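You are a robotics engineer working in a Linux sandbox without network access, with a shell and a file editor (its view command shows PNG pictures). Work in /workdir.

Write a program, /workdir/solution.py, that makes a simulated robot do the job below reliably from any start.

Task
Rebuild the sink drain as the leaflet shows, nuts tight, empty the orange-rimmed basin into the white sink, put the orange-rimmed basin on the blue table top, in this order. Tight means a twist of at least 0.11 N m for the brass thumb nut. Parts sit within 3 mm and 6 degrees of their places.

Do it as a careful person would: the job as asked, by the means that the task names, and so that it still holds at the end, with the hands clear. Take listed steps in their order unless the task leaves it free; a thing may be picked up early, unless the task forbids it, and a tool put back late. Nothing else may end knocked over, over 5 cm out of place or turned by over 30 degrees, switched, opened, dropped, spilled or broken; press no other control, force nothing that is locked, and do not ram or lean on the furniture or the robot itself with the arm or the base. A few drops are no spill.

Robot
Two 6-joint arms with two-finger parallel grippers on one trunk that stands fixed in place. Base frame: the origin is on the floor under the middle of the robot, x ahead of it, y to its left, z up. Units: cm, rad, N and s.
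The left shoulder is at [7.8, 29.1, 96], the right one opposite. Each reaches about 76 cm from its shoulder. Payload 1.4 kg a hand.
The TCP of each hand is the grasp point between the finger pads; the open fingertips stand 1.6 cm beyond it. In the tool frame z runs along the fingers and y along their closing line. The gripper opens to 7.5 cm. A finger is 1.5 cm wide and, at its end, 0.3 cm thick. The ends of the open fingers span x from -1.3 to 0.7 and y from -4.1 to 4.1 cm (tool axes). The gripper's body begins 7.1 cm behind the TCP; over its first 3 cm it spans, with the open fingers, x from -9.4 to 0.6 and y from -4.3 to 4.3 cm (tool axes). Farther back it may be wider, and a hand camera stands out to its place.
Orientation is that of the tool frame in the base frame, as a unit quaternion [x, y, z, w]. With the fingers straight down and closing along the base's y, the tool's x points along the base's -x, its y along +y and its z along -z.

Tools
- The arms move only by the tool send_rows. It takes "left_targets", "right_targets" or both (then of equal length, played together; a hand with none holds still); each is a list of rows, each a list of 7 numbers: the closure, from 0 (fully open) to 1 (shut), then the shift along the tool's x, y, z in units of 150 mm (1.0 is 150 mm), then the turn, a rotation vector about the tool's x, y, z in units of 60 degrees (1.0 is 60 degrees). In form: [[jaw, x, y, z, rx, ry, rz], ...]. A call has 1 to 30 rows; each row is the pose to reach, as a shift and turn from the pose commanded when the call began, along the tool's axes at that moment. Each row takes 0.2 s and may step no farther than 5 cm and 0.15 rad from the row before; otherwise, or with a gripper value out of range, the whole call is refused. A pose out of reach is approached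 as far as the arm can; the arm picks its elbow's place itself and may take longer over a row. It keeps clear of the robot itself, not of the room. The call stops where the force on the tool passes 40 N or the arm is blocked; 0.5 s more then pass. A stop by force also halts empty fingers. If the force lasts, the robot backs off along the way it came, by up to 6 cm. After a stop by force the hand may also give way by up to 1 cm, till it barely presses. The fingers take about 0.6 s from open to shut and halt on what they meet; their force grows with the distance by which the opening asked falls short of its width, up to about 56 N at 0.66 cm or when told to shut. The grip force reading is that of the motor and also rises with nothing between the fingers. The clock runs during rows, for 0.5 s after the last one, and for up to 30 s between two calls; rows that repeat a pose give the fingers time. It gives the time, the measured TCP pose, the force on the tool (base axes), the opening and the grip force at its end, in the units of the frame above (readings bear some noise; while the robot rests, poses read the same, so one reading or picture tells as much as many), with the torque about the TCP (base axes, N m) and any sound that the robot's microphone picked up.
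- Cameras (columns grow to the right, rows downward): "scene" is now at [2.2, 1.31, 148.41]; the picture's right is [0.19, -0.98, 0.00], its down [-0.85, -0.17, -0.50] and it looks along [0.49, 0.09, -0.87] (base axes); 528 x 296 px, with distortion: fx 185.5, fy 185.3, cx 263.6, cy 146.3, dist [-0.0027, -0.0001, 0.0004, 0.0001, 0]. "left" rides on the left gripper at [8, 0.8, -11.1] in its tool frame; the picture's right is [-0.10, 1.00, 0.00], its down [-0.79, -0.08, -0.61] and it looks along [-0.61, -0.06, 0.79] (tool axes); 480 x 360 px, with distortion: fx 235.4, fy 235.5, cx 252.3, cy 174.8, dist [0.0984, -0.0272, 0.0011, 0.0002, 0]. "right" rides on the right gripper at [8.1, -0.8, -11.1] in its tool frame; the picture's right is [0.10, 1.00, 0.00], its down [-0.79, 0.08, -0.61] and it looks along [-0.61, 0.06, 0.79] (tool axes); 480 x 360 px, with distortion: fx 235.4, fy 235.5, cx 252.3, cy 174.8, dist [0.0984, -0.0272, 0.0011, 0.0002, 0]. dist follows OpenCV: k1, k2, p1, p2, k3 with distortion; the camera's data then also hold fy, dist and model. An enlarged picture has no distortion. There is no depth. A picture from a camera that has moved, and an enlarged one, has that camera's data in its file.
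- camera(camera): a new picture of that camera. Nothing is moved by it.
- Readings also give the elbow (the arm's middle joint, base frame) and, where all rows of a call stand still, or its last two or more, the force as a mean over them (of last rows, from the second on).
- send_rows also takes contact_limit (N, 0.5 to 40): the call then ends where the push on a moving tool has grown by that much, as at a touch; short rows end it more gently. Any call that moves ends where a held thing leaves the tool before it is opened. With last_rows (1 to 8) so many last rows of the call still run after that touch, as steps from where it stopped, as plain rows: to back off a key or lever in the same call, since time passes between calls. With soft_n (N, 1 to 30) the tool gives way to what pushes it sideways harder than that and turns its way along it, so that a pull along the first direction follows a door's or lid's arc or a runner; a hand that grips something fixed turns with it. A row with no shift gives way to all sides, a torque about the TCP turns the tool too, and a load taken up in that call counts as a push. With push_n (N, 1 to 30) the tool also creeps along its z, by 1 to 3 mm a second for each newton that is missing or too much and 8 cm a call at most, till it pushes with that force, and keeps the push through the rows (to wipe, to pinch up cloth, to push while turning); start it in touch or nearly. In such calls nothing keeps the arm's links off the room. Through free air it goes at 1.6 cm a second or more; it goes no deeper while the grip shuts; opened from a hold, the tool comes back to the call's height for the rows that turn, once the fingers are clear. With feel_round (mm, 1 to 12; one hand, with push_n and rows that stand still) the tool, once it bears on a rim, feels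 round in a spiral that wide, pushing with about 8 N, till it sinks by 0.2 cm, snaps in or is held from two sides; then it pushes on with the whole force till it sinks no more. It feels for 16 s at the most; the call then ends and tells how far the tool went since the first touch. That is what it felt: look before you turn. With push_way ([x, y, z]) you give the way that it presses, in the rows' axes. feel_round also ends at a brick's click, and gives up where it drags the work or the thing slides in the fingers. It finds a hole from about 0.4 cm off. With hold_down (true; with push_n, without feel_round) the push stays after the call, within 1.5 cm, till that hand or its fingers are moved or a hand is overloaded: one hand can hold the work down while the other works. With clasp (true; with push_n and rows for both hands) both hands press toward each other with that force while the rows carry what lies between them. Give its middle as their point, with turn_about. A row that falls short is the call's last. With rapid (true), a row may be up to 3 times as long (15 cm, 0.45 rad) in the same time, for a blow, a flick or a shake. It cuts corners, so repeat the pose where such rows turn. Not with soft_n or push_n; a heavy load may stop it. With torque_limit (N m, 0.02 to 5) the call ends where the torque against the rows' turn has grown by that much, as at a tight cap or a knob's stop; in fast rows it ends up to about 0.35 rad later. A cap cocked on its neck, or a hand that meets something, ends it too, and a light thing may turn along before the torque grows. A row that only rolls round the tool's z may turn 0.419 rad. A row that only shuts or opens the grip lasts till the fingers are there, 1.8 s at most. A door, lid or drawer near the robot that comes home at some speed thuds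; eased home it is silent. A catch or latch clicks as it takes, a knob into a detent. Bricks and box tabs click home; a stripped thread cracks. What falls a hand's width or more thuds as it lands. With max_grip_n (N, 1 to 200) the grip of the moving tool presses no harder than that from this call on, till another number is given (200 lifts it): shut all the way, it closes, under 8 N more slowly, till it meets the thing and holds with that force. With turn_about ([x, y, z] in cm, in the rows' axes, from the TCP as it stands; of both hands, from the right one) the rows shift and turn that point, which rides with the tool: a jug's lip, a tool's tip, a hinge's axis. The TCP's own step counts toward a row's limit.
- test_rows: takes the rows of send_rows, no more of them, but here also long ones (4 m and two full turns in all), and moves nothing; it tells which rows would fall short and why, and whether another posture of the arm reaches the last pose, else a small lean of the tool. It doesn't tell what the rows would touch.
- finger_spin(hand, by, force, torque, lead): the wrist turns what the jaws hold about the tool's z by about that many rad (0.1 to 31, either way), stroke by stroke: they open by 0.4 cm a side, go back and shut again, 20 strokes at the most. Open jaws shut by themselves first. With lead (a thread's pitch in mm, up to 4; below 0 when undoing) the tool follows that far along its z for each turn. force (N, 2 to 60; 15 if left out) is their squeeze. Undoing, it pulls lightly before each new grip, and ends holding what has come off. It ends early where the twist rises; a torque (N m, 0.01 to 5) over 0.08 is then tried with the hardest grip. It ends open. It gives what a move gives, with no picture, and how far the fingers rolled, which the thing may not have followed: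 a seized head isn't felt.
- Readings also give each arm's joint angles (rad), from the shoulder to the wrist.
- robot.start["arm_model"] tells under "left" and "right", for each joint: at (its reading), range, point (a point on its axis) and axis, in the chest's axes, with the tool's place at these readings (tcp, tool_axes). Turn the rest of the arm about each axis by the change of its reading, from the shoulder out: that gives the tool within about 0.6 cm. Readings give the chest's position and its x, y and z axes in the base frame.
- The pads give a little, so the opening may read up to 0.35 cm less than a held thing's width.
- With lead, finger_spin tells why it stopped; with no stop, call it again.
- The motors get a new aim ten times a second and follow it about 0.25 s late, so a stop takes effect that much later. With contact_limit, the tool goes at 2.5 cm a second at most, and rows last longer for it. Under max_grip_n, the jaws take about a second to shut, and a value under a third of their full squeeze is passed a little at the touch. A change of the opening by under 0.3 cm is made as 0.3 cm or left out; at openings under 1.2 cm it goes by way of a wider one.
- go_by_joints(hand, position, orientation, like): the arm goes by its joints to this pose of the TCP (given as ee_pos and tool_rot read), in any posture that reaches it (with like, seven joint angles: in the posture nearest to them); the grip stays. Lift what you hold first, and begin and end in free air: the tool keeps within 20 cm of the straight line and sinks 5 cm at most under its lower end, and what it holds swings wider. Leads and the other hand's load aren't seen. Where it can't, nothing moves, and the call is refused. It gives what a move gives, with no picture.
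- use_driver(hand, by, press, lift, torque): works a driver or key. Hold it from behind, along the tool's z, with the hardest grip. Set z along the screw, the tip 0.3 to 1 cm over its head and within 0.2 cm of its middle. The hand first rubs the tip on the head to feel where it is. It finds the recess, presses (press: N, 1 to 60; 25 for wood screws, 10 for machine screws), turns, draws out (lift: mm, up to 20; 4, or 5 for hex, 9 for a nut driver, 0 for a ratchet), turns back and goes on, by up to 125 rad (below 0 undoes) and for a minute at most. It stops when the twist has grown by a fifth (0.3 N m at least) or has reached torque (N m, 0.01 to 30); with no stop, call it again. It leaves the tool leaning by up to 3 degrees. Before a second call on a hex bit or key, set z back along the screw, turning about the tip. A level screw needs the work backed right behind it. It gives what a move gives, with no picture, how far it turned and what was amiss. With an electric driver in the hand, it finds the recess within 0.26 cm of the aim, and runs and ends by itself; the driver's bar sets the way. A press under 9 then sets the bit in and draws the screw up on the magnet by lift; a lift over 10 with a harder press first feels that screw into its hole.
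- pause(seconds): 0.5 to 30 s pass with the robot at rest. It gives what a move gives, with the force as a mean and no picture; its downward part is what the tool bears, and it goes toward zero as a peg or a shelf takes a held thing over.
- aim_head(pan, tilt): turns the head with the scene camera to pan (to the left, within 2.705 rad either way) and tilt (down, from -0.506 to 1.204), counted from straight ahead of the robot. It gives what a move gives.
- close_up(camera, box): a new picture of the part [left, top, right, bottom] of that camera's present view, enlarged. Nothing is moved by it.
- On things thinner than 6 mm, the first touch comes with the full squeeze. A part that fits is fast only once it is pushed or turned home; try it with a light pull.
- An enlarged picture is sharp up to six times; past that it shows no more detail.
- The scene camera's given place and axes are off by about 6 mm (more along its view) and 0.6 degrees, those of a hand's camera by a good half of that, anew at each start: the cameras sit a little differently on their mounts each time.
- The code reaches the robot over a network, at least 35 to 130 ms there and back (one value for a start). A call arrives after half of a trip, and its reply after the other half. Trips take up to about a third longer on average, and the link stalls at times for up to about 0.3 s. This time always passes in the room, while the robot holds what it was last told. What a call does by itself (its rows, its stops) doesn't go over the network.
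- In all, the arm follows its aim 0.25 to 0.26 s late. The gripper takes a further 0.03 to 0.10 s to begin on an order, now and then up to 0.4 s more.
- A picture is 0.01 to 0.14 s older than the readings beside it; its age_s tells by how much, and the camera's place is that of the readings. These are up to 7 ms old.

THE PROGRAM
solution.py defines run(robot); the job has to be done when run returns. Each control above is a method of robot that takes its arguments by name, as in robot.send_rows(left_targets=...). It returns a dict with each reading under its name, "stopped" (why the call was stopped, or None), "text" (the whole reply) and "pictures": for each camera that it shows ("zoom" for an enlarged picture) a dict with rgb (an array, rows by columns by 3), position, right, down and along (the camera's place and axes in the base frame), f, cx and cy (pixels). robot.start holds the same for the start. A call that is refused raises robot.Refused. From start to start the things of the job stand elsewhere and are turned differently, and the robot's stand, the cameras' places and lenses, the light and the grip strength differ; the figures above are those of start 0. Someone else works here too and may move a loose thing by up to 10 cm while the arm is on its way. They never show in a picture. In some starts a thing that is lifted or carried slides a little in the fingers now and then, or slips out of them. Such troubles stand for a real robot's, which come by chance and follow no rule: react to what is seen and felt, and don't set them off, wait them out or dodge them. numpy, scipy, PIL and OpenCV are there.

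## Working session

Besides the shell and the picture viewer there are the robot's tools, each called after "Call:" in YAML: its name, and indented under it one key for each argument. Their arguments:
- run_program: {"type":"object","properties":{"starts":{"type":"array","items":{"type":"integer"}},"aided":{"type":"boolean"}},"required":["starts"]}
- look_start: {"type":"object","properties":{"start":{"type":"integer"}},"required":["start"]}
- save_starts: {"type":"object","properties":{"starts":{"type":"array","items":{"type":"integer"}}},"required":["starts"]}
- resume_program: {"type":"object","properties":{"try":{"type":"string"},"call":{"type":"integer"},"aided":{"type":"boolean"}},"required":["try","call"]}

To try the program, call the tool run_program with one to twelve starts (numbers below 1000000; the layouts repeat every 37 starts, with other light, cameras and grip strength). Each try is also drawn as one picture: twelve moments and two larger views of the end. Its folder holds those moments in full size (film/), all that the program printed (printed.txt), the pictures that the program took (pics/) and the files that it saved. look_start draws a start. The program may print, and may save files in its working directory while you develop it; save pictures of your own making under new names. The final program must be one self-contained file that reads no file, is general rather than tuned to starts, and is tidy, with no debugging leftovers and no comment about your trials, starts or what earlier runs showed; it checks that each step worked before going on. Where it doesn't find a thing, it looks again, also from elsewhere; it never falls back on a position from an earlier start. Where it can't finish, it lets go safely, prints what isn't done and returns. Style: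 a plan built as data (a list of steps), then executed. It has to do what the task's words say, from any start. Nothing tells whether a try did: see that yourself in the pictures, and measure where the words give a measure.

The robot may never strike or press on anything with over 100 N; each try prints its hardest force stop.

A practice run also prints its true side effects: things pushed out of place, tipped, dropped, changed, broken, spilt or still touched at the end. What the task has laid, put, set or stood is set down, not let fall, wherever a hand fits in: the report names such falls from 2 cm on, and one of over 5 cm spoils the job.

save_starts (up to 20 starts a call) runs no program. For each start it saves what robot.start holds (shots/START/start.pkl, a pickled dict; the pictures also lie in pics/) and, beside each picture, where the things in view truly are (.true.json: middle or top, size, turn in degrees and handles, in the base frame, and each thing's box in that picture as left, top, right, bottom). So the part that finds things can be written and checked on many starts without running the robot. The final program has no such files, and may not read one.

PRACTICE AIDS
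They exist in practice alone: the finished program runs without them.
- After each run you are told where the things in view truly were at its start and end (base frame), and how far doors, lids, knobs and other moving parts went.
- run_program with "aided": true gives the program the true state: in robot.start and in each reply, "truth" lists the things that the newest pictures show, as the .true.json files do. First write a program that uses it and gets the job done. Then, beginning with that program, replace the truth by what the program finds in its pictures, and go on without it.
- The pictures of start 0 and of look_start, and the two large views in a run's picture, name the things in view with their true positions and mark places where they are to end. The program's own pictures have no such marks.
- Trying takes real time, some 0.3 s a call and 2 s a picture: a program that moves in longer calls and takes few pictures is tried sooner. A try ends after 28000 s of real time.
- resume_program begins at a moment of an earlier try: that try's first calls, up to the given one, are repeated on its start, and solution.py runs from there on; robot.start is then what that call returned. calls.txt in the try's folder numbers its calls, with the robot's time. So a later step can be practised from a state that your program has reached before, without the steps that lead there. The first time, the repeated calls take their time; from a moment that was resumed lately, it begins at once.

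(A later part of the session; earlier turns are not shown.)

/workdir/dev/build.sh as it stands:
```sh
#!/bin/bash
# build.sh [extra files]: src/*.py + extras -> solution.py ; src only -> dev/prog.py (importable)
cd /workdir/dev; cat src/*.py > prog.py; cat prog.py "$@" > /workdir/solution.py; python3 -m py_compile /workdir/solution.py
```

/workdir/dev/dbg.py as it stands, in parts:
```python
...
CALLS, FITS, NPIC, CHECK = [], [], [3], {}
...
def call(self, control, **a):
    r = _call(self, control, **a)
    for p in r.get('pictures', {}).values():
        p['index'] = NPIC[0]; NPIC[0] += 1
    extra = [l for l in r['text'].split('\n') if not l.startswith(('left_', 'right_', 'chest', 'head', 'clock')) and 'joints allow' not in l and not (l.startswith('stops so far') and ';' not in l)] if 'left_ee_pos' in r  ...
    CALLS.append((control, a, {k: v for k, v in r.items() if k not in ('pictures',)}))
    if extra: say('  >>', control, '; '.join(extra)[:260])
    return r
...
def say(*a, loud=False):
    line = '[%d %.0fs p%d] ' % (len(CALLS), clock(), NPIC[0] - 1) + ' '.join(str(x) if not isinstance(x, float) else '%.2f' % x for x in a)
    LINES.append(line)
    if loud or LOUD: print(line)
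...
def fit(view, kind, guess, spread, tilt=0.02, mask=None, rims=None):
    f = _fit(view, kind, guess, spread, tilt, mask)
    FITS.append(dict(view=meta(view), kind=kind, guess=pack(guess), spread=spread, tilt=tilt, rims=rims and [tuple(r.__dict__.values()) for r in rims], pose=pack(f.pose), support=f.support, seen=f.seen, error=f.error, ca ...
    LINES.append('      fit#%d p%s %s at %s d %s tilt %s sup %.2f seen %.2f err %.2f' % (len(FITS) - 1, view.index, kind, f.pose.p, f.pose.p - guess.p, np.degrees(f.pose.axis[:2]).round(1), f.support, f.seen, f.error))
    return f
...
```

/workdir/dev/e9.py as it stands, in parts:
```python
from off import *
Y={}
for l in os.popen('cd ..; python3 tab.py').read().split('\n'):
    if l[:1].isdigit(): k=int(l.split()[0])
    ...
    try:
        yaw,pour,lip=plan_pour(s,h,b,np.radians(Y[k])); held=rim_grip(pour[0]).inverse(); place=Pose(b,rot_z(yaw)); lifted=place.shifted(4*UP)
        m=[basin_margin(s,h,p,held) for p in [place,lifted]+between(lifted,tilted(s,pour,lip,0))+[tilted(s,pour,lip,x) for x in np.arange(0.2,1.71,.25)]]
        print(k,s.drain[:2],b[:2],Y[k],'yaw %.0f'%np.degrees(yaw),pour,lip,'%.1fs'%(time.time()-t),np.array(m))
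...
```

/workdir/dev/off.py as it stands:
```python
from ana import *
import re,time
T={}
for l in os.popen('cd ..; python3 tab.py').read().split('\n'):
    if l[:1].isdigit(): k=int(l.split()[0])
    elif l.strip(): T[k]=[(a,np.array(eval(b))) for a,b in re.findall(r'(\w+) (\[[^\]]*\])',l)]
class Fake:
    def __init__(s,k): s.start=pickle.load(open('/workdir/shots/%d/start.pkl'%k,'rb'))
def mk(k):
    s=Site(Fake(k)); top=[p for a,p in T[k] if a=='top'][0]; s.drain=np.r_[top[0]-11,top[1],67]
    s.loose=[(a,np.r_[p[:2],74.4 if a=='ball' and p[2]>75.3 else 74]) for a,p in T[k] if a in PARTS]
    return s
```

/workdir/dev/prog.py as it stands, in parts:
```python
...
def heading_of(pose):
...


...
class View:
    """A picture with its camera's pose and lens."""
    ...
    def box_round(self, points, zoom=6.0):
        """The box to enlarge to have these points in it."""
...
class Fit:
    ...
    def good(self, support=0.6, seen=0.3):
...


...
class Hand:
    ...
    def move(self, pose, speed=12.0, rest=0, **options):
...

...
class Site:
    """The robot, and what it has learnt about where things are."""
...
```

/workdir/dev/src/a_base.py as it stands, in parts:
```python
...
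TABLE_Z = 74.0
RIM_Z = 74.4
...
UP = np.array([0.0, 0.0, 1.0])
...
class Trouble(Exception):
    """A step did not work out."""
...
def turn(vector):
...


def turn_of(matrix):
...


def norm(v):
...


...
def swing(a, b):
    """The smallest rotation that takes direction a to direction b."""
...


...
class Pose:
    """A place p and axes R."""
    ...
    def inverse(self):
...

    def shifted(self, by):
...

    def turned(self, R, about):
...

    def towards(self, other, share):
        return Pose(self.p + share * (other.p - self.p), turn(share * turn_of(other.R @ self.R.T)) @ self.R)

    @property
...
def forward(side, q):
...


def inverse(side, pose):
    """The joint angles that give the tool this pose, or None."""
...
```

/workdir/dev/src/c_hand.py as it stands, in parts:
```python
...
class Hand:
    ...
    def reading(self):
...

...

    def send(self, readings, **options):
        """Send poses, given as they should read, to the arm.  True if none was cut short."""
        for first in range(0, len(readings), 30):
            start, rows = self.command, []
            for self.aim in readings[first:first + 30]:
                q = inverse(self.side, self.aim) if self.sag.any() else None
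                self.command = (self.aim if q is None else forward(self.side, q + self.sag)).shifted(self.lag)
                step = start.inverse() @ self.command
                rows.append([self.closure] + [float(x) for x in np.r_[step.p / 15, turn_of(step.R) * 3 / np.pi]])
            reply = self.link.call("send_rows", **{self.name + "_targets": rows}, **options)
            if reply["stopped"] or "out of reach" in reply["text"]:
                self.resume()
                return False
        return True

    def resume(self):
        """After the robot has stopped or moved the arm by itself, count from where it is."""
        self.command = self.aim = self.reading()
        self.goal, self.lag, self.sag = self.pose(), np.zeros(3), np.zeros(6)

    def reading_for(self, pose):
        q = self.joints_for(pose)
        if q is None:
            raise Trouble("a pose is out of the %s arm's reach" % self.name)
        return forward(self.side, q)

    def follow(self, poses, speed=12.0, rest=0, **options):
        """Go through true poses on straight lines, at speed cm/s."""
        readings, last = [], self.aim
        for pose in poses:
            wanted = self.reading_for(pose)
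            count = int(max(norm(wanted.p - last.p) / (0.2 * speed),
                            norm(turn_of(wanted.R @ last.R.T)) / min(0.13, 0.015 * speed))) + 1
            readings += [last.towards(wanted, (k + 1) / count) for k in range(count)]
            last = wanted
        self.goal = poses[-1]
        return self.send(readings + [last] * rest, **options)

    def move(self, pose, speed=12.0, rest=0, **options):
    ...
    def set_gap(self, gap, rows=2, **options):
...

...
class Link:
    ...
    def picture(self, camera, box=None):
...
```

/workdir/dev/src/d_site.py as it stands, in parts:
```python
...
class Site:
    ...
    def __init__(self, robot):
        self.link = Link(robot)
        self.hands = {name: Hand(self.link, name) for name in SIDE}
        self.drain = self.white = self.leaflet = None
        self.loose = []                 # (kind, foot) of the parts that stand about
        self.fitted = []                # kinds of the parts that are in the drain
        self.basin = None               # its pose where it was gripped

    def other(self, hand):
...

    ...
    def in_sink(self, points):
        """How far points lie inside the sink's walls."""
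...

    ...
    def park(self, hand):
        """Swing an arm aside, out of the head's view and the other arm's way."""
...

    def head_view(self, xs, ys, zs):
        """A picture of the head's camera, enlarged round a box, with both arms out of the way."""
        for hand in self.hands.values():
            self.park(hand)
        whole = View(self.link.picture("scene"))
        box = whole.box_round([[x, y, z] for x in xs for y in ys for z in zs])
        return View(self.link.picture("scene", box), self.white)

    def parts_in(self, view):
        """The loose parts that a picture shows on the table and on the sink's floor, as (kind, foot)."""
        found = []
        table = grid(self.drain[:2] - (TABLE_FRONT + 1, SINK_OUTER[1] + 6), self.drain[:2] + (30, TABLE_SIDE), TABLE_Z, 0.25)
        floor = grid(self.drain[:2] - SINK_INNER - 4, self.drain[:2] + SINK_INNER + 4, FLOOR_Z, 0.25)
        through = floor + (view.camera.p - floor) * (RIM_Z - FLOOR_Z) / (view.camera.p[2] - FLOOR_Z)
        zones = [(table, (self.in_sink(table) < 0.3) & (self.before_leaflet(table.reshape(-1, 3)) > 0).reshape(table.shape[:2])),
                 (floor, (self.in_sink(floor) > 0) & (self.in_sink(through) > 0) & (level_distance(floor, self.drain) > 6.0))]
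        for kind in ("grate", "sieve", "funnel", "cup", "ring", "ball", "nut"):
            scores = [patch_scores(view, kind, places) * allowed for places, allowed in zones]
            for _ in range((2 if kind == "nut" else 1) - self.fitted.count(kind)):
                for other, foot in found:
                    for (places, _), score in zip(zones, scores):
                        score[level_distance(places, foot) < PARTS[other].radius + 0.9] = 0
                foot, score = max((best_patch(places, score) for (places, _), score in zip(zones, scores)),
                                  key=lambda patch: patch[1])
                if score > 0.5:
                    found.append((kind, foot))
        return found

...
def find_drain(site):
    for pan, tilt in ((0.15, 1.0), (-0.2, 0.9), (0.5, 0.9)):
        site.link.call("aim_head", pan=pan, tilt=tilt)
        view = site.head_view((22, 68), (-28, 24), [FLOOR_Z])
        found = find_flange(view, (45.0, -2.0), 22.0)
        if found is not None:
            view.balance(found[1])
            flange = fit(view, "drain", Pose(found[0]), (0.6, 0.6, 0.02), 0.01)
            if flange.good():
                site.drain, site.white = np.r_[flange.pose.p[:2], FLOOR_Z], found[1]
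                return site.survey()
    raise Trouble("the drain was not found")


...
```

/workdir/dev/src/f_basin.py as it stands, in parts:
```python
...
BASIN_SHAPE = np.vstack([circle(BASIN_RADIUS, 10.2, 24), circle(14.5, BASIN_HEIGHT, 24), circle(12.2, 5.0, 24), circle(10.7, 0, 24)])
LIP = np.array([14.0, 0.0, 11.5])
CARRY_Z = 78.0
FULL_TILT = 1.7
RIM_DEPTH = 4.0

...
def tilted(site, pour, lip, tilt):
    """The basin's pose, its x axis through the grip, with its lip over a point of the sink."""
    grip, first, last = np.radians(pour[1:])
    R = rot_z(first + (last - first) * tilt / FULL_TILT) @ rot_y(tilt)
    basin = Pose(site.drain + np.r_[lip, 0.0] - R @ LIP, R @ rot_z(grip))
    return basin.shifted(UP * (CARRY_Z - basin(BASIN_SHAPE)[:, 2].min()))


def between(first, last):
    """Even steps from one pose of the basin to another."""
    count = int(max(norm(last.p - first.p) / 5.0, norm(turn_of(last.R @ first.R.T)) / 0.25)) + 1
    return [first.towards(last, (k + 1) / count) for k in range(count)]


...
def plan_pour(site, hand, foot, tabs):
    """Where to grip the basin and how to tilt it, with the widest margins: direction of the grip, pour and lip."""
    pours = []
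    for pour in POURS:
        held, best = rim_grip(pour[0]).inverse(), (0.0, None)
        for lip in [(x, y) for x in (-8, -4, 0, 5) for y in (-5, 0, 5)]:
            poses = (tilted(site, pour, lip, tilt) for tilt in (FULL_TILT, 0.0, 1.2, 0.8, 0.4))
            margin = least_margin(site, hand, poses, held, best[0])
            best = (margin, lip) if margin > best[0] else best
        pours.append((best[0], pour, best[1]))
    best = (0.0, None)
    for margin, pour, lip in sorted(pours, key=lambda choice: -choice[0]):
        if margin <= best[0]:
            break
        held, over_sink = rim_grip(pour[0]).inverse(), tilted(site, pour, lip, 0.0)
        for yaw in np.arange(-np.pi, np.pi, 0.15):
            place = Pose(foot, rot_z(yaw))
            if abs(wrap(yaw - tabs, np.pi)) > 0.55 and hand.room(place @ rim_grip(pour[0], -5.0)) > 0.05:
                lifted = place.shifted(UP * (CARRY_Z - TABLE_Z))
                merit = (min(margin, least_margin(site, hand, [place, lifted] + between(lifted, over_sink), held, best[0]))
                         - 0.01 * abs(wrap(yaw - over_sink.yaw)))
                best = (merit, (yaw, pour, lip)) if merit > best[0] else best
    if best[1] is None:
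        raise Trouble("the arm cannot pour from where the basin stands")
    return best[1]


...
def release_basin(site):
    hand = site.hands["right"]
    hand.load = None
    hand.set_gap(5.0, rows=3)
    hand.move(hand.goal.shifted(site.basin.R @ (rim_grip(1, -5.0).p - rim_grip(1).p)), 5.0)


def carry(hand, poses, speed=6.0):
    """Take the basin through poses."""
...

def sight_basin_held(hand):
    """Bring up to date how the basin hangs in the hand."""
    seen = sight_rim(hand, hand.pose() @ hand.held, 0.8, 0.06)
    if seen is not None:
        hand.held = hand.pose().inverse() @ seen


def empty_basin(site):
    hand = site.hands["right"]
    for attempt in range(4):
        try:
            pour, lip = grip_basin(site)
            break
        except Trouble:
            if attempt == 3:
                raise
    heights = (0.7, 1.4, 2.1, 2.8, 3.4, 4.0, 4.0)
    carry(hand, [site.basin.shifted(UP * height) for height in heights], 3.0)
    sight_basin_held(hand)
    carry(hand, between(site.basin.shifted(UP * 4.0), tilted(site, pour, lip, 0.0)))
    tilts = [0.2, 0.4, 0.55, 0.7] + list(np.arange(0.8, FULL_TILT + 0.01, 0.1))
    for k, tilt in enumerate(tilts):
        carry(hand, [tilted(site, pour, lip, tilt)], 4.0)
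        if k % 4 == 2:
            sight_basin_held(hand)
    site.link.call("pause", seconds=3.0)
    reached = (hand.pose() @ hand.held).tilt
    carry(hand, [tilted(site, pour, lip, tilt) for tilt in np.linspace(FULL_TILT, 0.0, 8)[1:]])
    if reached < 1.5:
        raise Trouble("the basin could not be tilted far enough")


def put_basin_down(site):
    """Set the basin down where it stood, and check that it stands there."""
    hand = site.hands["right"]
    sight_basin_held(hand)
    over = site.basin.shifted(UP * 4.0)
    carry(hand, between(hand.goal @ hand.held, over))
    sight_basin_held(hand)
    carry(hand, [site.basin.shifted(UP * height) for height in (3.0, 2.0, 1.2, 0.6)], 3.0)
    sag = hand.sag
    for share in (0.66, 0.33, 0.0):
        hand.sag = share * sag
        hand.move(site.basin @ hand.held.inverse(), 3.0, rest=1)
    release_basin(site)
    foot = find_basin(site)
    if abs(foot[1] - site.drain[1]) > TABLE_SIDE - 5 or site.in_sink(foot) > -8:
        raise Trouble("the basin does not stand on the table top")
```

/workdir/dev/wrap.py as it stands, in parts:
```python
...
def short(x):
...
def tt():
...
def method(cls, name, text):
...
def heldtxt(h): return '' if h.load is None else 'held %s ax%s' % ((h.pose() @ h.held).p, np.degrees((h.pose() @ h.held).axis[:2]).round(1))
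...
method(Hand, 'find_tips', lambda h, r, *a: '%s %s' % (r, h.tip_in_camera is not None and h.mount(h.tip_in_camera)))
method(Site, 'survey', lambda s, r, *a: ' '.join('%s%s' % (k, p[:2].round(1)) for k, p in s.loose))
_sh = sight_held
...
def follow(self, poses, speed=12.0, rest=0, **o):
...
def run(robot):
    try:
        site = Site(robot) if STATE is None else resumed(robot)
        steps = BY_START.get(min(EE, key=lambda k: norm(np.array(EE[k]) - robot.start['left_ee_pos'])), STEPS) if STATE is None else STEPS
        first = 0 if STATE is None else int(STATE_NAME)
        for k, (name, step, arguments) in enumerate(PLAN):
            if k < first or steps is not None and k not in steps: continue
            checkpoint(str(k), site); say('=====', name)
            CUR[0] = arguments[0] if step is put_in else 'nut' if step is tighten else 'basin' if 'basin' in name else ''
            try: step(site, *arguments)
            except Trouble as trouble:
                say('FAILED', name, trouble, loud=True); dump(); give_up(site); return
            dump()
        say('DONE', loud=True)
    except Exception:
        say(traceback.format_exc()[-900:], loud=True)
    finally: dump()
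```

View /workdir/m.png

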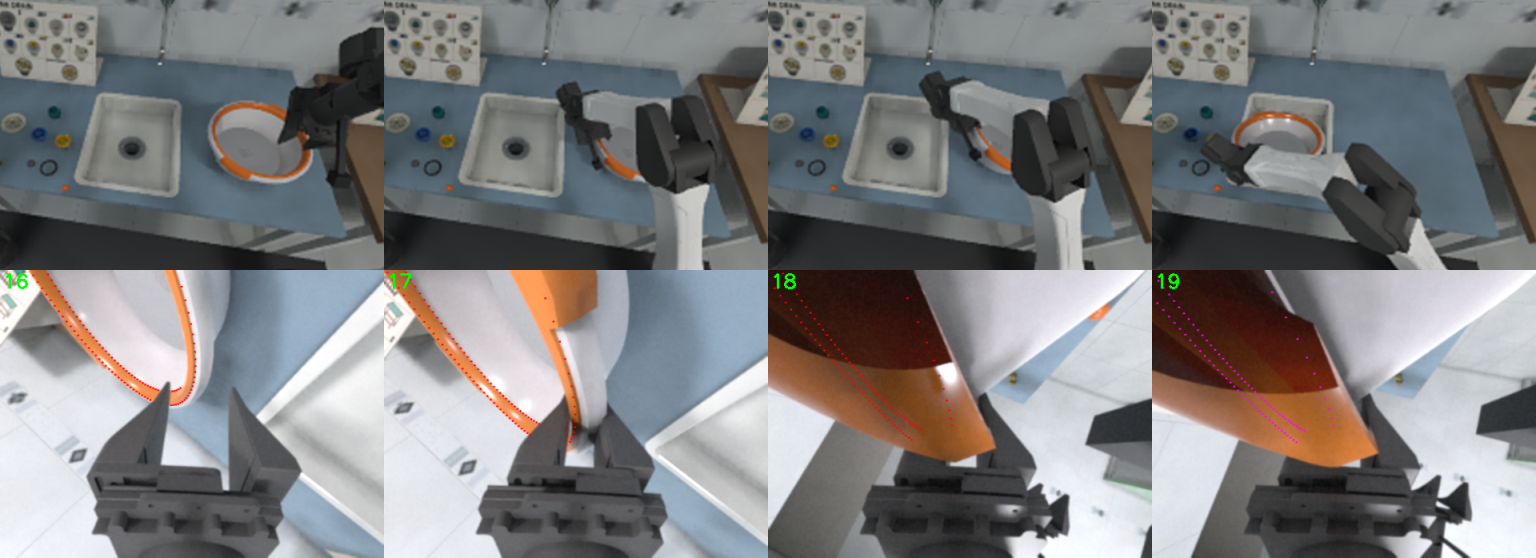

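```bash
cd /workdir/dev; python3 - <<'E'
p='src/f_basin.py'; s=open(p).read()
s=s.replace("CARRY_Z = 78.0\nFULL_TILT = 1.7\n","CARRY_Z = 80.0\nPOUR_Z = 70.5\nFULL_TILT = 1.65\nPOUR_STEP = 0.035\n")
s=s.replace('''    return basin.shifted(UP * (CARRY_Z - basin(BASIN_SHAPE)[:, 2].min()))
''','''    points = basin(BASIN_SHAPE)
    least = np.maximum(max(POUR_Z, CARRY_Z - 10 * tilt), RIM_Z + 3.0 - 2.0 * np.maximum(0, site.in_sink(points) - 2.5))
    return basin.shifted(UP * (least - points[:, 2]).max())
''')
a=s.index('def sight_basin_held'); b=s.index('def empty_basin')
s=s[:a]+'''def sight_basin_held(site, hand):
    """See with the head's camera whether the basin has swung in the fingers, and take that into account."""
    basin = hand.pose() @ hand.held
    view = site.enlarged(basin(BASIN_SHAPE) * 1.2 - 0.2 * basin.p)
    found = fit(view, "basin", fit(view, "basin", basin, 1.5, 0.08).pose, 0.6, 0.03)
    if found.good(0.45) and norm(found.pose.axis - basin.axis) > 0.04:
        hand.held = hand.pose().inverse() @ basin.turned(swing(basin.axis, found.pose.axis), hand.pose().p)


'''+s[b:]
a=s.index('    heights = (0.7'); b=s.index('    sag = hand.sag')
s=s[:a]+'''    lifted = site.basin.shifted(UP * (CARRY_Z - TABLE_Z))
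    carry(hand, [site.basin.shifted(UP * height) for height in (0.7, 1.4, 2.1, 2.8, 3.6, 4.6)] + [lifted], 3.0)
    sight_basin_held(site, hand)
    carry(hand, between(lifted, tilted(site, pour, lip, 0.0)))
    sight_basin_held(site, hand)
    tilts = np.r_[0.2, 0.4, 0.55, 0.7, np.arange(0.8, 1.45, POUR_STEP), 1.5, FULL_TILT]
    carry(hand, [tilted(site, pour, lip, tilt) for tilt in tilts], 4.0)
    site.link.call("pause", seconds=3.0)
    sight_basin_held(site, hand)
    reached = (hand.pose() @ hand.held).tilt
    carry(hand, [tilted(site, pour, lip, tilt) for tilt in np.linspace(FULL_TILT, 0.0, 8)[1:]])
    if reached < 1.5:
        raise Trouble("the basin could not be tilted far enough")


def put_basin_down(site):
    """Set the basin down where it stood, and check that it stands there."""
    hand = site.hands["right"]
    sight_basin_held(site, hand)
    carry(hand, between(hand.goal @ hand.held, site.basin.shifted(UP * (CARRY_Z - TABLE_Z))))
    sight_basin_held(site, hand)
    carry(hand, [site.basin.shifted(UP * height) for height in (4.0, 2.4, 1.2, 0.6)], 3.0)
'''+s[b:]
s=s.replace('''    hand.load = None
    hand.set_gap(5.0, rows=3)''','''    hand.load, hand.sag = None, np.zeros(6)
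    hand.set_gap(5.0, rows=3)''')
open(p,'w').write(s)

p='src/d_site.py'; s=open(p).read()
a=s.index('    def head_view'); b=s.index('    def parts_in')
s=s[:a]+'''    def enlarged(self, points):
        """A picture of the head's camera, enlarged round some points."""
        if self.overview is None:
            self.overview = View(self.link.picture("scene"))
        return View(self.link.picture("scene", self.overview.box_round(points)), self.white)

    def head_view(self, xs, ys, zs):
        """An enlarged picture of a box, with both arms out of the way."""
        for hand in self.hands.values():
            self.park(hand)
        return self.enlarged([[x, y, z] for x in xs for y in ys for z in zs])

'''+s[b:]
s=s.replace("self.drain = self.white = self.leaflet = None","self.drain = self.white = self.leaflet = self.overview = None")
s=s.replace('''        site.link.call("aim_head", pan=pan, tilt=tilt)
''','''        site.link.call("aim_head", pan=pan, tilt=tilt)
        site.overview = None
''')
open(p,'w').write(s)

p='src/c_hand.py'; s=open(p).read()
a=s.index('    def send(self'); b=s.index('    def reading_for')
s=s[:a]+'''    def send(self, readings, **options):
        """Send poses, given as they should read, to the arm.  True if none was cut short."""
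        commands = [self.command]
        for self.aim in readings:
            q = inverse(self.side, self.aim) if self.sag.any() else None
            commands += commands[-1].steps_to((self.aim if q is None else forward(self.side, q + self.sag)).shifted(self.lag), 4.8, 0.145)
        for first in range(1, len(commands), 30):
            steps = [self.command.inverse() @ command for command in commands[first:first + 30]]
            rows = [[self.closure] + np.r_[step.p / 15, turn_of(step.R) * 3 / np.pi].tolist() for step in steps]
            reply = self.link.call("send_rows", **{self.name + "_targets": rows}, **options)
            if reply["stopped"] or "out of reach" in reply["text"]:
                self.command = self.aim = self.reading()
                self.goal, self.lag = self.pose(), np.zeros(3)
                return False
            self.command = self.command @ steps[-1]
        return True

'''+s[b:]
s=s.replace('''        readings, last = [], self.aim
        for pose in poses:
            wanted = self.reading_for(pose)
            count = int(max(norm(wanted.p - last.p) / (0.2 * speed),
                            norm(turn_of(wanted.R @ last.R.T)) / min(0.13, 0.015 * speed))) + 1
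            readings += [last.towards(wanted, (k + 1) / count) for k in range(count)]
            last = wanted
        self.goal = poses[-1]
        return self.send(readings + [last] * rest, **options)
''','''        readings = [self.aim]
        for pose in poses:
            readings += readings[-1].steps_to(self.reading_for(pose), 0.2 * speed, min(0.13, 0.015 * speed))
        self.goal = poses[-1]
        return self.send(readings[1:] + readings[-1:] * rest, **options)
''')
open(p,'w').write(s)
p='src/a_base.py'; s=open(p).read()
s=s.replace('''    def towards(self, other, share):
        return Pose(self.p + share * (other.p - self.p), turn(share * turn_of(other.R @ self.R.T)) @ self.R)
''','''    def steps_to(self, other, length, angle):
        """Even steps to another pose, none longer or turning more than given."""
        shift, rotation = other.p - self.p, turn_of(other.R @ self.R.T)
        count = int(max(norm(shift) / length, norm(rotation) / angle)) + 1
        return [Pose(self.p + shift * k / count, turn(rotation * k / count) @ self.R) for k in range(1, count)] + [other]
''')
open(p,'w').write(s)
p='src/f_basin.py'; s=open(p).read()
s=s.replace('''    count = int(max(norm(last.p - first.p) / 5.0, norm(turn_of(last.R @ first.R.T)) / 0.25)) + 1
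    return [first.towards(last, (k + 1) / count) for k in range(count)]
''','''    return first.steps_to(last, 5.0, 0.25)
''')
open(p,'w').write(s)
E
grep -n "towards\|resume()" src/*.py; sed -i 's/s.link.last.items/s.link.last.items/' dbg.py; ./build.sh; sed -i 's/place.shifted(4\*UP)/place.shifted(6*UP)/; s/np.arange(0.2,1.71,.25)/np.linspace(.2,1.65,7)/' e9.py; python3 e9.py | cut -c1-230; cd ..; grep -v "fit#" runs/029_start4/lines.txt | sed -n '/put on the grate/,/second nut/p' | sed 's/\[\s*/[/g; s/  */ /g; s/nut\[39.4 17.9 74.7\] y-144.0 t0//; s/nut2*\[47.2 35.8 74.7\] y-164.0 t0//' | cut -c1-200 > /tmp/a.txt; wc /tmp/a.txt
```

```text
0 [46.9 -5. ] [ 51.3 -41.6] -43.0 yaw -137 (-1, -90, -45, -45) (0, -5) 0.3s [0.52 0.6  0.6  0.58 0.42 0.34 0.3  0.31 0.3  0.3  0.26 0.31 0.32 0.33 0.45 0.34 0.35 0.28]
1 [46.9 -5. ] [ 52.6 -47.5] -40.0 yaw -137 (-1, -90, -45, -45) (0, -5) 0.3s [0.52 0.6  0.6  0.6  0.59 0.47 0.36 0.3  0.31 0.29 0.3  0.26 0.31 0.32 0.33 0.45 0.34 0.35 0.28]
2 [51.9 -5. ] [ 50.1 -48.1] -15.0 yaw 129 (1, 90, 45, 97) (-4, -5) 0.4s [0.52 0.6  0.58 0.53 0.49 0.44 0.4  0.39 0.26 0.31 0.42 0.44 0.44 0.44 0.23 0.26]
3 [46.9  5. ] [ 44.4 -35.7] 111.0 yaw -120 (-1, -90, -30, -30) (0, 5) 0.4s [0.47 0.49 0.49 0.49 0.46 0.43 0.41 0.38 0.4  0.35 0.3  0.3  0.3  0.31 0.36 0.34 0.35 0.38 0.46 0.27]
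4 [ 51.9 -10. ] [ 55.3 -51.2] 28.0 yaw 138 (1, 90, 45, 97) (-4, -5) 0.3s [0.52 0.6  0.6  0.57 0.51 0.48 0.43 0.4  0.26 0.31 0.42 0.44 0.44 0.44 0.23 0.26]
5 [ 46.9 -10. ] [ 45.  -53.5] -60.0 yaw -128 (-1, -90, -45, -45) (5, 5) 0.3s [0.49 0.43 0.59 0.49 0.49 0.49 0.4  0.3  0.25 0.25 0.29 0.4  0.43 0.41 0.4  0.37 0.37 0.4  0.47 0.45 0.3 ]
6 [41.9  0. ] [ 46.9 -40.9] 22.0 yaw -120 (-1, -90, -30, -30) (5, 5) 0.3s [0.52 0.6  0.56 0.49 0.49 0.34 0.23 0.18 0.18 0.24 0.32 0.3  0.3  0.31 0.37 0.41 0.49 0.57 0.46 0.19]
7 [46.9 -5. ] [ 47.  -46.1] -157.0 yaw -120 (-1, -90, -45, -45) (0, -5) 0.2s [0.52 0.49 0.56 0.49 0.49 0.48 0.43 0.38 0.3  0.28 0.29 0.26 0.31 0.32 0.33 0.45 0.34 0.35 0.28]
8 [41.9  0. ] [ 41.  -43.5] -162.0 yaw -120 (-1, -90, -45, -45) (5, -5) 0.3s [0.45 0.58 0.43 0.43 0.43 0.4  0.36 0.28 0.25 0.26 0.26 0.26 0.27 0.27 0.29 0.33 0.31 0.35 0.28]
9 [ 36.9 -10. ] [ 43.7 -50.5] 29.0 yaw 155 (-1, -90, -45, -45) (5, 0) 0.2s [0.2  0.39 0.3  0.24 0.2  0.18 0.17 0.1  0.1  0.13 0.12 0.16 0.21 0.19 0.21 0.23 0.27 0.39 0.4  0.25]
10 [41.9  5. ] [ 46.2 -35.4] -70.0 yaw -128 (-1, -90, -30, -30) (5, 5) 0.3s [0.51 0.51 0.49 0.49 0.48 0.36 0.25 0.21 0.21 0.26 0.31 0.3  0.3  0.31 0.36 0.34 0.35 0.38 0.46 0.27]
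11 [ 41.9 -10. ] [ 52.9 -44.6] 176.0 yaw 138 (1, 105, 75, 112) (0, 5) 0.3s [0.52 0.6  0.51 0.37 0.23 0.2  0.16 0.2  0.21 0.21 0.16 0.06 0.09 0.17 0.13]
12 [51.9  5. ] [ 50.9 -34.2] -34.0 yaw -120 (-1, -90, -30, -30) (-4, 5) 0.4s [0.52 0.6  0.6  0.6  0.6  0.54 0.49 0.49 0.43 0.43 0.42 0.33 0.3  0.37 0.38 0.36 0.36 0.4  0.45 0.27]
13 [46.9  5. ] [ 46.2 -32.8] -13.0 yaw -120 (-1, -90, -30, -30) (0, 5) 0.5s [0.52 0.59 0.52 0.49 0.49 0.48 0.43 0.4  0.43 0.38 0.31 0.3  0.3  0.31 0.36 0.34 0.35 0.38 0.46 0.27]
14 [46.9  0. ] [ 53.6 -36.3] 169.0 yaw -120 (-1, -90, -30, -30) (0, 5) 0.5s [0.52 0.6  0.6  0.52 0.38 0.27 0.22 0.23 0.28 0.41 0.4  0.3  0.3  0.31 0.37 0.41 0.49 0.57 0.46 0.19]
15 [41.9 -5. ] [ 41.6 -46.2] -156.0 yaw -120 (-1, -90, -45, -45) (5, -5) 0.3s [0.52 0.57 0.49 0.43 0.43 0.41 0.34 0.25 0.23 0.25 0.26 0.26 0.31 0.32 0.33 0.44 0.31 0.35 0.28]
16 [ 51.9 -10. ] [ 52.6 -47.2] -164.0 yaw -128 (-1, -90, -45, -45) (0, 5) 0.4s [0.52 0.5  0.6  0.6  0.51 0.37 0.3  0.29 0.35 0.44 0.47 0.43 0.41 0.4  0.37 0.37 0.4  0.47 0.45 0.3 ]
17 [46.9 -5. ] [ 48.8 -46.6] -20.0 yaw -137 (-1, -90, -45, -45) (0, -5) 0.4s [0.52 0.6  0.57 0.49 0.49 0.48 0.41 0.32 0.28 0.28 0.27 0.26 0.31 0.32 0.33 0.45 0.34 0.35 0.28]
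18 [41.9  5. ] [ 39.5 -34. ] -17.0 yaw -103 (-1, -90, -30, -30) (5, 5) 0.4s [0.4  0.49 0.46 0.43 0.4  0.37 0.35 0.32 0.3  0.3  0.3  0.3  0.3  0.31 0.36 0.34 0.35 0.38 0.46 0.27]
19 [ 41.9 -10. ] [ 44.2 -48. ] -124.0 yaw -163 (-1, -90, -45, -45) (5, 5) 0.4s [0.42 0.48 0.39 0.36 0.33 0.27 0.18 0.16 0.16 0.23 0.26 0.26 0.26 0.27 0.27 0.29 0.33 0.42 0.45 0.3 ]
  119  2610 13779 /tmp/a.txt
```

```bash
grep -v "> \|let_go" /tmp/a.txt | awk '/tighten/{t=1} !t || NR%1==0' | sed -n '1,200p' | awk '/tighten/{t=1} {if(!t && /creep/ && !/held/) next; if(t && /creep/ && n++>7) next; print}' | cut -c1-180; grep ">>" /tmp/a.txt | cut -c1-250
```

```text
[46 86s p20] ===== put on the grate
[50 94s p22] survey grate[60.5 23.4] sieve[32.8 16. ] funnel[45.3 27.5] cup[56.5 35. ] ring[46.5 45.1] ball[46.3 14.1] nut[39.7 18.8] nut[47.5 36.8] grate[60.1 22.5 75.1] y-142.0 t
[50 94s p22] < best_hand grate P[60.46 23.39 74. ] t0.00 [52.27 -9.29 67. ] = (L (0.30 0.68 0.55)) grate[60.1 22.5 75.1] y-142.0 t0
[53 104s p23] < find_holes p23 P[60.3 23.62 74.09] t0.01 = 0.66 grate[60.1 22.5 75.1] y-142.0 t0
[53 104s p23] < sight_part L grate P[60.46 23.39 74. ] t0.00 1.00 = P[60.3 23.62 74.09] t0.01 grate[60.1 22.5 75.1] y-142.0 t0
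[53 104s p23] < best_hand grate P[60.3 23.62 74.09] t0.00 [52.27 -9.29 67. ] = (L (0.56 -1.32 0.55)) grate[60.1 22.5 75.1] y-142.0 t0
[55 111s p24] < find_holes p24 P[60.12 23.53 74.05] t0.00 = 0.66 grate[60.1 22.5 75.1] y-142.0 t0
[55 111s p24] < sight_part L grate P[60.3 23.62 74.09] t0.00 1.00 = P[60.12 23.53 74.05] t0.00 grate[60.1 22.5 75.1] y-142.0 t0
[59 114s p25] < find_holes p25 P[60.09 23.41 74.06] t0.00 = 0.65 grate[60.1 22.5 75.1] y-142.0 t0
[59 114s p25] < sight_part L grate P[60.12 23.53 74.05] t0.00 0.30 = P[60.09 23.41 74.06] t0.00 grate[60.1 22.5 75.1] y-142.0 t0
[65 120s p26] < find_holes p26 P[59.62 23.48 74.7 ] t0.01 0.65 = 0.64 grate[59.6 22.5 75.7] y-142.0 t1
[65 120s p26] sight_held True p26 moved [-0.15 0.01 -0.06] held [59.81 23.37 74.73] ax[0.7 -0.1] yaw 36.6 grate[59.6 22.5 75.7] y-142.0 t1
[65 120s p26] < take = L (1.3s) grate[59.6 22.5 75.7] y-142.0 t1
[67 126s p26] creep l tip [52.87 -8.62 71.28] miss [0.08 -0.19 0.1 ] F [-5. 4. 0.] gap 1.36 held [52.67 -8.53 70.25] ax[0.3 -0.3] grate[52.2 -9.2 71.1] y-89.0 t0
[68 127s p26] creep l tip [52.78 -8.84 70.82] miss [0.05 -0.12 -0.04] F [-1. 1. 1.] gap 1.36 held [52.58 -8.75 69.79] ax[0.4 -0.2] grate[52.1 -9.5 70.7] y-89.0 t1
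[69 127s p27] < find_holes p27 P[52.52 -8.78 69.8 ] t0.00 1.57 = None grate[52.1 -9.5 70.7] y-89.0 t1
[69 127s p27] sight_held True p27 moved [0.01 -0.01 0.04] held [52.58 -8.76 69.75] ax[0. -0.2] yaw 89.9 grate[52.1 -9.5 70.7] y-89.0 t1
[69 127s p27] < sight_drain L p27 [52.27 -9.29 67. ] = [52.26 -9.34 66.99] grate[52.1 -9.5 70.7] y-89.0 t1
[70 128s p27] creep l tip [52.81 -9.12 70.31] miss [-0.13 -0.04 -0.01] F [1. -1. -1.] gap 1.36 held [52.61 -9.04 69.25] ax[0. -0.2] grate[52.2 -9.7 70.1] y-89.0 t1
[71 129s p27] creep l tip [52.62 -9.35 70.11] miss [-0.05 0.07 -0.21] F [-4. 4. 2.] gap 1.36 held [52.42 -9.27 69.05] ax[-0.1 -0.1] grate[52. -9.9 70. ] y-90.0 t0
[72 129s p28] < find_holes p28 P[52.36 -9.25 69.08] t0.00 1.57 = None grate[52. -9.9 70. ] y-90.0 t0
[72 129s p28] sight_held True p28 moved [-0. -0. -0.01] held [52.42 -9.27 69.05] ax[-0.1 -0.2] yaw 89.8 grate[52. -9.9 70. ] y-90.0 t0
[72 129s p28] < sight_drain L p28 [52.26 -9.34 66.99] = [52.23 -9.33 66.93] grate[52. -9.9 70. ] y-90.0 t0
[73 130s p28] creep l tip [52.44 -9.32 69.42] miss [-0.01 -0.09 0.07] F [0. 0. 0.] gap 1.36 held [52.24 -9.24 68.36] ax[0.2 -0.3] grate[51.8 -9.9 69.3] y-90.0 t1
[74 131s p28] creep l tip [52.39 -9.46 69.04] miss [0.03 0.05 -0.05] F [-5. 4. 2.] gap 1.36 held [52.19 -9.38 67.98] ax[0.1 -0.3] grate[51.8 -10. 68.9] y-90.0 t1
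[75 132s p28] creep l tip [52.53 -9.43 68.08] miss [-0.11 0.02 -0.09] F [2. -2. -1.] gap 1.36 held [52.33 -9.35 67.02] ax[-0.1 -0.2] grate[51.8 -10.1 67.9] y-90.0 t0
[76 132s p28] creep l tip [52.53 -9.46 67.68] miss [-0.11 0.05 -0.09] F [-1. 2. 0.] gap 1.36 held [52.34 -9.38 66.62] ax[-0.2 -0.1] grate[51.8 -10.1 67.5] y-90.0 t0
[76 132s p28] < lower_in = [52.23 -9.33 66.93] grate[51.8 -10.1 67.5] y-90.0 t0
[79 135s p29] < sight_drain L p29 [52.27 -9.29 67. ] = [52.39 -9.21 67.09] grate[51.9 -10.1 67.5] y-90.0 t0
[79 135s p29] < is_seated L grate [0. 0. 0.] = True grate[51.9 -10.1 67.5] y-90.0 t0
[79 135s p29] CHECK 9 call 79
[79 135s p29] ===== put on the first nut
[83 144s p31] survey sieve[32.8 16. ] funnel[45.3 27.5] cup[56.5 35. ] ring[46.5 45.1] ball[46.3 14.1] nut[39.7 18.7] nut[47.4 36.8]  nut2[39.4 17.9 74.7] y-144.0 t0
[83 144s p31] < best_hand nut P[39.7 18.75 74. ] t0.00 [52.27 -5.39 67. ] = (L (0.09 -0.12 0.45))  nut2[39.4 17.9 74.7] y-144.0 t0
[85 150s p32] < sight_part L nut P[39.7 18.75 74. ] t0.00 1.00 = P[39.52 18.7 74.17] t0.01  nut2[39.4 17.9 74.7] y-144.0 t0
[89 153s p33] < sight_part L nut P[39.52 18.7 74.17] t0.01 0.30 = P[39.49 18.68 74.2 ] t0.02  nut2[39.4 17.9 74.7] y-144.0 t0
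[94 158s p34] sight_held True p34 moved [0.02 -0. 0.02] held [39.25 18.85 75.31] ax[0.4 -0.6] yaw -0.0  nut2[39.1 18.1 75.8] y-144.0 t0
[94 158s p34] < take = L (1.0s)  nut2[39.1 18.1 75.8] y-144.0 t0
[96 164s p34] creep l tip [52.96 -4.74 71.05] miss [-0.09 -0.14 -0.14] F [-0. -0. 0.] gap 1.60 held [52.84 -4.68 70.49] ax[-0.2 0.1]  nut2[52.5 -5.4 71.1] y-163.0 t0
[97 165s p34] creep l tip [52.72 -5. 70.32] miss [0.01 -0.04 -0.01] F [-2. 2. 1.] gap 1.60 held [52.61 -4.93 69.76] ax[0. 0.]  nut2[52.3 -5.6 70.3] y-163.0 t0
[98 165s p35] sight_held True p35 moved [-0.01 -0.01 0.02] held [52.62 -4.95 69.74] ax[0.3 0.4] yaw -19.0  nut2[52.3 -5.6 70.3] y-163.0 t0
[98 165s p35] < sight_drain L p35 [52.27 -9.29 67. ] = [52.15 -9.32 66.94]  nut2[52.3 -5.6 70.3] y-163.0 t0
[99 166s p35] creep l tip [52.41 -5.12 69.63] miss [0.07 -0.08 0.13] F [-4. 3. 1.] gap 1.60 held [52.3 -5.07 69.06] ax[0.4 0. ]  nut2[52. -5.8 69.6] y-163.0 t0
[100 167s p35] creep l tip [52.44 -5.37 69.54] miss [-0.07 0.03 -0.18] F [2. -2. -1.] gap 1.60 held [52.33 -5.32 68.97] ax[0.2 0.1]  nut2[52. -6. 69.5] y-163.0 t0
[101 167s p36] sight_held True p36 moved [0. -0. 0.] held [52.33 -5.32 68.96] ax[0.3 0.1] yaw -19.2  nut2[52. -6. 69.5] y-163.0 t0
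[101 167s p36] < sight_drain L p36 [52.15 -9.32 66.94] = [52.18 -9.3 66.99]  nut2[52. -6. 69.5] y-163.0 t0
[102 168s p36] creep l tip [52.37 -5.45 69.07] miss [-0.09 0.01 -0.01] F [3. -2. -0.] gap 1.60 held [52.26 -5.41 68.5 ] ax[0.2 -0. ]  nut2[51.9 -6.1 69. ] y-162.0 t0
[103 168s p36] creep l tip [52.28 -5.45 68.68] miss [0. 0. -0.11] F [0. 0. 1.] gap 1.60 held [52.18 -5.4 68.1 ] ax[0.1 0.1]  nut2[51.8 -6.1 68.7] y-162.0 t0
[104 169s p36] creep l tip [52.3 -5.47 67.97] miss [-0.02 0.03 -0. ] F [-0. 2. -2.] gap 1.60 held [52.19 -5.42 67.39] ax[-0.1 0.1]  nut2[51.9 -6.1 68. ] y-162.0 t0
[104 169s p36] < lower_in = [52.18 -9.3 66.99]  nut2[51.9 -6.1 68. ] y-162.0 t0
[107 172s p37] < sight_drain L p37 [52.27 -9.29 67. ] = [52.22 -9.31 67. ]  nut2[51.9 -6.1 68. ] y-162.0 t0
[107 172s p37] < is_seated L nut [0. 3.9 0. ] = True  nut2[51.9 -6.1 68. ] y-162.0 t0
[107 172s p37] CHECK 10 call 107
[107 172s p37] ===== tighten the first nut
[107 172s p37] < best_stroke [52.27 -5.39 66.7 ] = (R 0.30 (1.89 1.79 1.69 1.59 1.49 1.39))  nut2[51.9 -6.1 68. ] y-162.0 t0
[112 192s p37] creep r tip [52.12 -4.69 70.74] miss [0. -0.21 -0.34] F [-1. -1. 0.] gap 3.24  nut2[51.9 -6.1 68. ] y-162.0 t0
[113 193s p37] creep r tip [52.3 -5.1 69.87] miss [-0.07 -0.03 -0.17] F [1. 0. 0.] gap 3.24  nut2[51.9 -6.1 68. ] y-162.0 t0
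[114 193s p38] < sight_drain R p38 [52.27 -9.29 67. ] = [52.28 -9.35 67.02]  nut2[51.9 -6.1 68. ] y-162.0 t0
[115 194s p38] creep r tip [52.39 -5.36 69.31] miss [-0.08 0.03 -0.19] F [1. -0. 1.] gap 3.24  nut2[51.9 -6.1 68. ] y-162.0 t0
[116 195s p38] creep r tip [52.26 -5.45 68.48] miss [0.09 0.04 0.04] F [0. -1. 0.] gap 3.24  nut2[51.9 -6.1 68. ] y-162.0 t0
[117 196s p38] creep r tip [52.17 -5.47 67.72] miss [0.17 0.05 0.2 ] F [-0. -2. -0.] gap 3.24  nut2[51.9 -6.1 68. ] y-162.0 t0
[119 200s p38] creep r tip [52.41 -5.49 67.95] miss [-0.15 0.11 -0.03] F [-2. -0. -0.] gap 3.24  nut2[51.9 -6.1 68. ] y-162.0 t0
[120 208s p38] stroke True heading -0.90 gap 1.60 grip 22 T [-0.11, 0.16, 0.01] F [4. 2. -1.] z 67.84  nut2[51.9 -6.1 67.9] y38.0 t0
[122 215s p38] creep r tip [52.25 -5.29 67.84] miss [0.01 -0.09 0.05] F [-1. 0. 0.] gap 3.20  nut2[51.9 -6.1 67.9] y38.0 t0
[123 223s p38] stroke True heading -0.91 gap 1.68 grip 22 T [-0.06, 0.19, 0.06] F [-2. -2. 0.] z 67.59  nut2[51.9 -6.1 67.9] y-123.0 t0
[125 231s p38] creep r tip [52.29 -5.36 67.84] miss [-0.03 -0.02 0.01] F [-2. -0. 0.] gap 3.20  nut2[51.9 -6.1 67.9] y-123.0 t0
[126 240s p38] stroke True heading -0.91 gap 1.60 grip 27 T [0.04, -0.05, 0.05] F [-4. -2. -0.] z 67.70  nut2[51.9 -6.1 67.9] y82.0 t0
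[129 256s p38] stroke True heading -0.91 gap 1.72 grip 22 T [-0.1, 0.09, 0.06] F [-4. -3. 0.] z 67.50  nut2[51.9 -6.1 67.8] y-79.0 t0
[132 270s p38] stroke True heading -0.90 gap 1.60 grip 26 T [-0.05, 0.14, 0.01] F [3. 2. 0.] z 67.63  nut2[51.9 -6.1 67.8] y128.0 t0
[135 286s p38] stroke True heading -0.90 gap 1.68 grip 22 T [-0.1, 0.11, 0.02] F [0. -0. -0.] z 67.42  nut2[51.9 -6.1 67.8] y-33.0 t0
[138 301s p38] stroke True heading -0.91 gap 1.60 grip 22 T [0.03, -0.04, 0.02] F [-5. -2. 2.] z 67.57  nut2[51.9 -6.1 67.7] y173.0 t0
[141 316s p38] stroke True heading -0.91 gap 1.68 grip 22 T [-0.02, 0.1, 0.05] F [2. 2. -0.] z 67.58  nut2[51.9 -6.1 67.7] y13.0 t0
[144 334s p38] stroke True heading -0.91 gap 1.60 grip 28 T [0.02, -0.15, 0.01] F [-4. -2. -0.] z 67.31  nut2[51.9 -6.1 67.7] y-142.0 t0
[147 349s p38] stroke True heading -0.91 gap 1.68 grip 28 T [-0.07, 0.01, 0.05] F [2. 2. -1.] z 67.50  nut2[51.9 -6.1 67.6] y56.0 t0
[150 365s p38] stroke True heading -0.91 gap 1.60 grip 26 T [0.05, -0.13, 0.04] F [-5. -2. 0.] z 67.52  nut2[51.9 -6.1 67.6] y-98.0 t0
[153 380s p38] stroke True heading -0.91 gap 1.72 grip 22 T [-0.12, 0.09, 0.04] F [-4. -2. 1.] z 67.31  nut2[51.9 -6.1 67.6] y101.0 t0
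[156 396s p38] stroke True heading -0.90 gap 1.60 grip 27 T [-0.12, 0.17, 0.05] F [5. 3. -0.] z 67.43  nut2[51.9 -6.1 67.5] y-52.0 t0
[159 413s p38] stroke False heading -0.68 gap 1.60 grip 24 T [0.02, 0.01, -0.02] F [2. 1. 0.] z 67.39  nut2[51.9 -6.1 67.5] y-176.0 t0
[162 422s p38] stroke False heading 1.49 gap 1.60 grip 28 T [0.04, 0.05, -0.05] F [-4. -2. 0.] z 67.28  nut2[51.9 -6.1 67.5] y177.0 t0
[164 425s p38] CHECK 11 call 164
[164 425s p38] ===== put on the second nut
[159 413s p38] >> send_rows stopped in row 28 (right hand): the torque grew by the amount asked; the commanded pose is now the measured one
[162 422s p38] >> send_rows stopped in row 6 (right hand): the torque grew by the amount asked; the commanded pose is now the measured one
```

```bash
cd /workdir/dev; python3 - <<'E'
p='src/f_basin.py'; s=open(p).read()
s=s.replace("for tilt in (FULL_TILT, 0.0, 1.2, 0.8, 0.4))","for tilt in (FULL_TILT, 0.0, 1.2, 0.8, 0.4, 1.0, 1.4))")
s=s.replace("        pours.append((best[0], pour, best[1]))","        pours.append((best[0] * (1.0 if pour[:2] == (-1, -90) else 0.4), pour, best[1]))")
open(p,'w').write(s)
p='wrap.py'; s=open(p).read()
s=s.replace("        first = 0 if","        if isinstance(steps, tuple): steps, opts = steps; globals().update(opts)\n        first = 0 if")
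s=s.replace("method(Site, 'survey'","""_sbh = sight_basin_held
def sight_basin_held(site, hand):
    old = hand.held; _sbh(site, hand); f = FITS[-1]; say('sight_basin_held sup %.2f seen %.2f at %s ax%s' % (f['support'], f['seen'], f['pose'][1], np.degrees(f['pose'][2][:2, 2]).round(1)), 'CHANGED' if hand.held is not old else '', heldtxt(hand), tt())
method(Site, 'survey'""")
open(p,'w').write(s)
E
./build.sh; python3 e9.py | cut -c1-100 | awk '{printf "%s; ", $1" "$(NF>14?0:0)}' | sed 's/\[[^]]*\]//g' | cut -c1-1500
cat > s1.py <<'E'
B = [0, 1, 13, 14, 15]
BY_START = {2: (B, {}), 9: (B, dict(POUR_STEP=0.1)), 11: (B, dict(POUR_Z=78.0)), 12: (B, dict(POUR_STEP=0.015)), 5: (None, dict(POUR_Z=78.0, POUR_STEP=0.1))}
_rise = Site.rise
def rise(self, hand, height, speed=8.0):
    import inspect
    fr = inspect.currentframe().f_back
    if fr.f_code.co_name == 'tighten' and fr.f_locals['stud'] == 0:
        L = fr.f_locals; h0 = L['headings'][L['middle']]
        hand.follow([L['pose_at'](h) for h in L['headings'] if h0 <= h < heading_of(hand.goal)] + [L['pose_at'](h0)])
        hand.set_gap(0.0, max_grip_n=26)
        for k in range(14):
            hand.move(L['pose_at'](h0 - 0.02 * k), 3.0, rest=1); say('probe', k, 'heading %.3f gap %.2f' % (heading_of(hand.pose()) - h0, hand.gap), self.link.last[hand.name + '_wrist_torque'], tt())
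        hand.set_gap(3.2, max_grip_n=200)
    _rise(self, hand, height, speed)
Site.rise = rise
E
./build.sh dbg.py wrap.py s1.py
```

```text
0 0   -43.0 yaw -137 (-1, -90, -45, -45) (0, -5) 0.5s   -40.0 yaw -137 (-1, -90, -45, -45) (0, -5) 0.4s   -15.0 yaw -128 (-1, -90, -45, -45) (5, 5) 0.4s   111.0 yaw -120 (-1, -90, -30, -30) (0, 5) 0.5s   28.0 yaw 155 (-1, -90, -45, -45) (0, 5) 0.4s   -60.0 yaw -128 (-1, -90, -45, -45) (5, 5) 0.5s   22.0 yaw -120 (-1, -90, -30, -30) (5, 5) 0.4s   -157.0 yaw -120 (-1, -90, -45, -45) (0, -5) 0.4s   -162.0 yaw -120 (-1, -90, -45, -45) (5, -5) 0.4s   29.0 yaw 155 (-1, -90, -45, -45) (5, 0) 0.3s   -70.0 yaw -128 (-1, -90, -30, -30) (5, 5) 0.4s   176.0 yaw -137 (-1, -90, -45, -45) (5, 5) 0.4s   -34.0 yaw -120 (-1, -90, -30, -30) (-4, 5) 0.5s   -13.0 yaw -120 (-1, -90, -30, -30) (0, 5) 0.5s   169.0 yaw -120 (-1, -90, -30, -30) (0, 5) 0.5s   -156.0 yaw -120 (-1, -90, -45, -45) (5, -5) 0.4s   -164.0 yaw -128 (-1, -90, -45, -45) (0, 5) 0.3s   -20.0 yaw -137 (-1, -90, -45, -45) (0, -5) 0.3s   -17.0 yaw -103 (-1, -90, -30, -30) (5, 5) 0.3s   -124.0 yaw -163 (-1, -90, -45, -45) (5, 5) 0.3s [0.42 0.48 0.39 0.36 ; 
```

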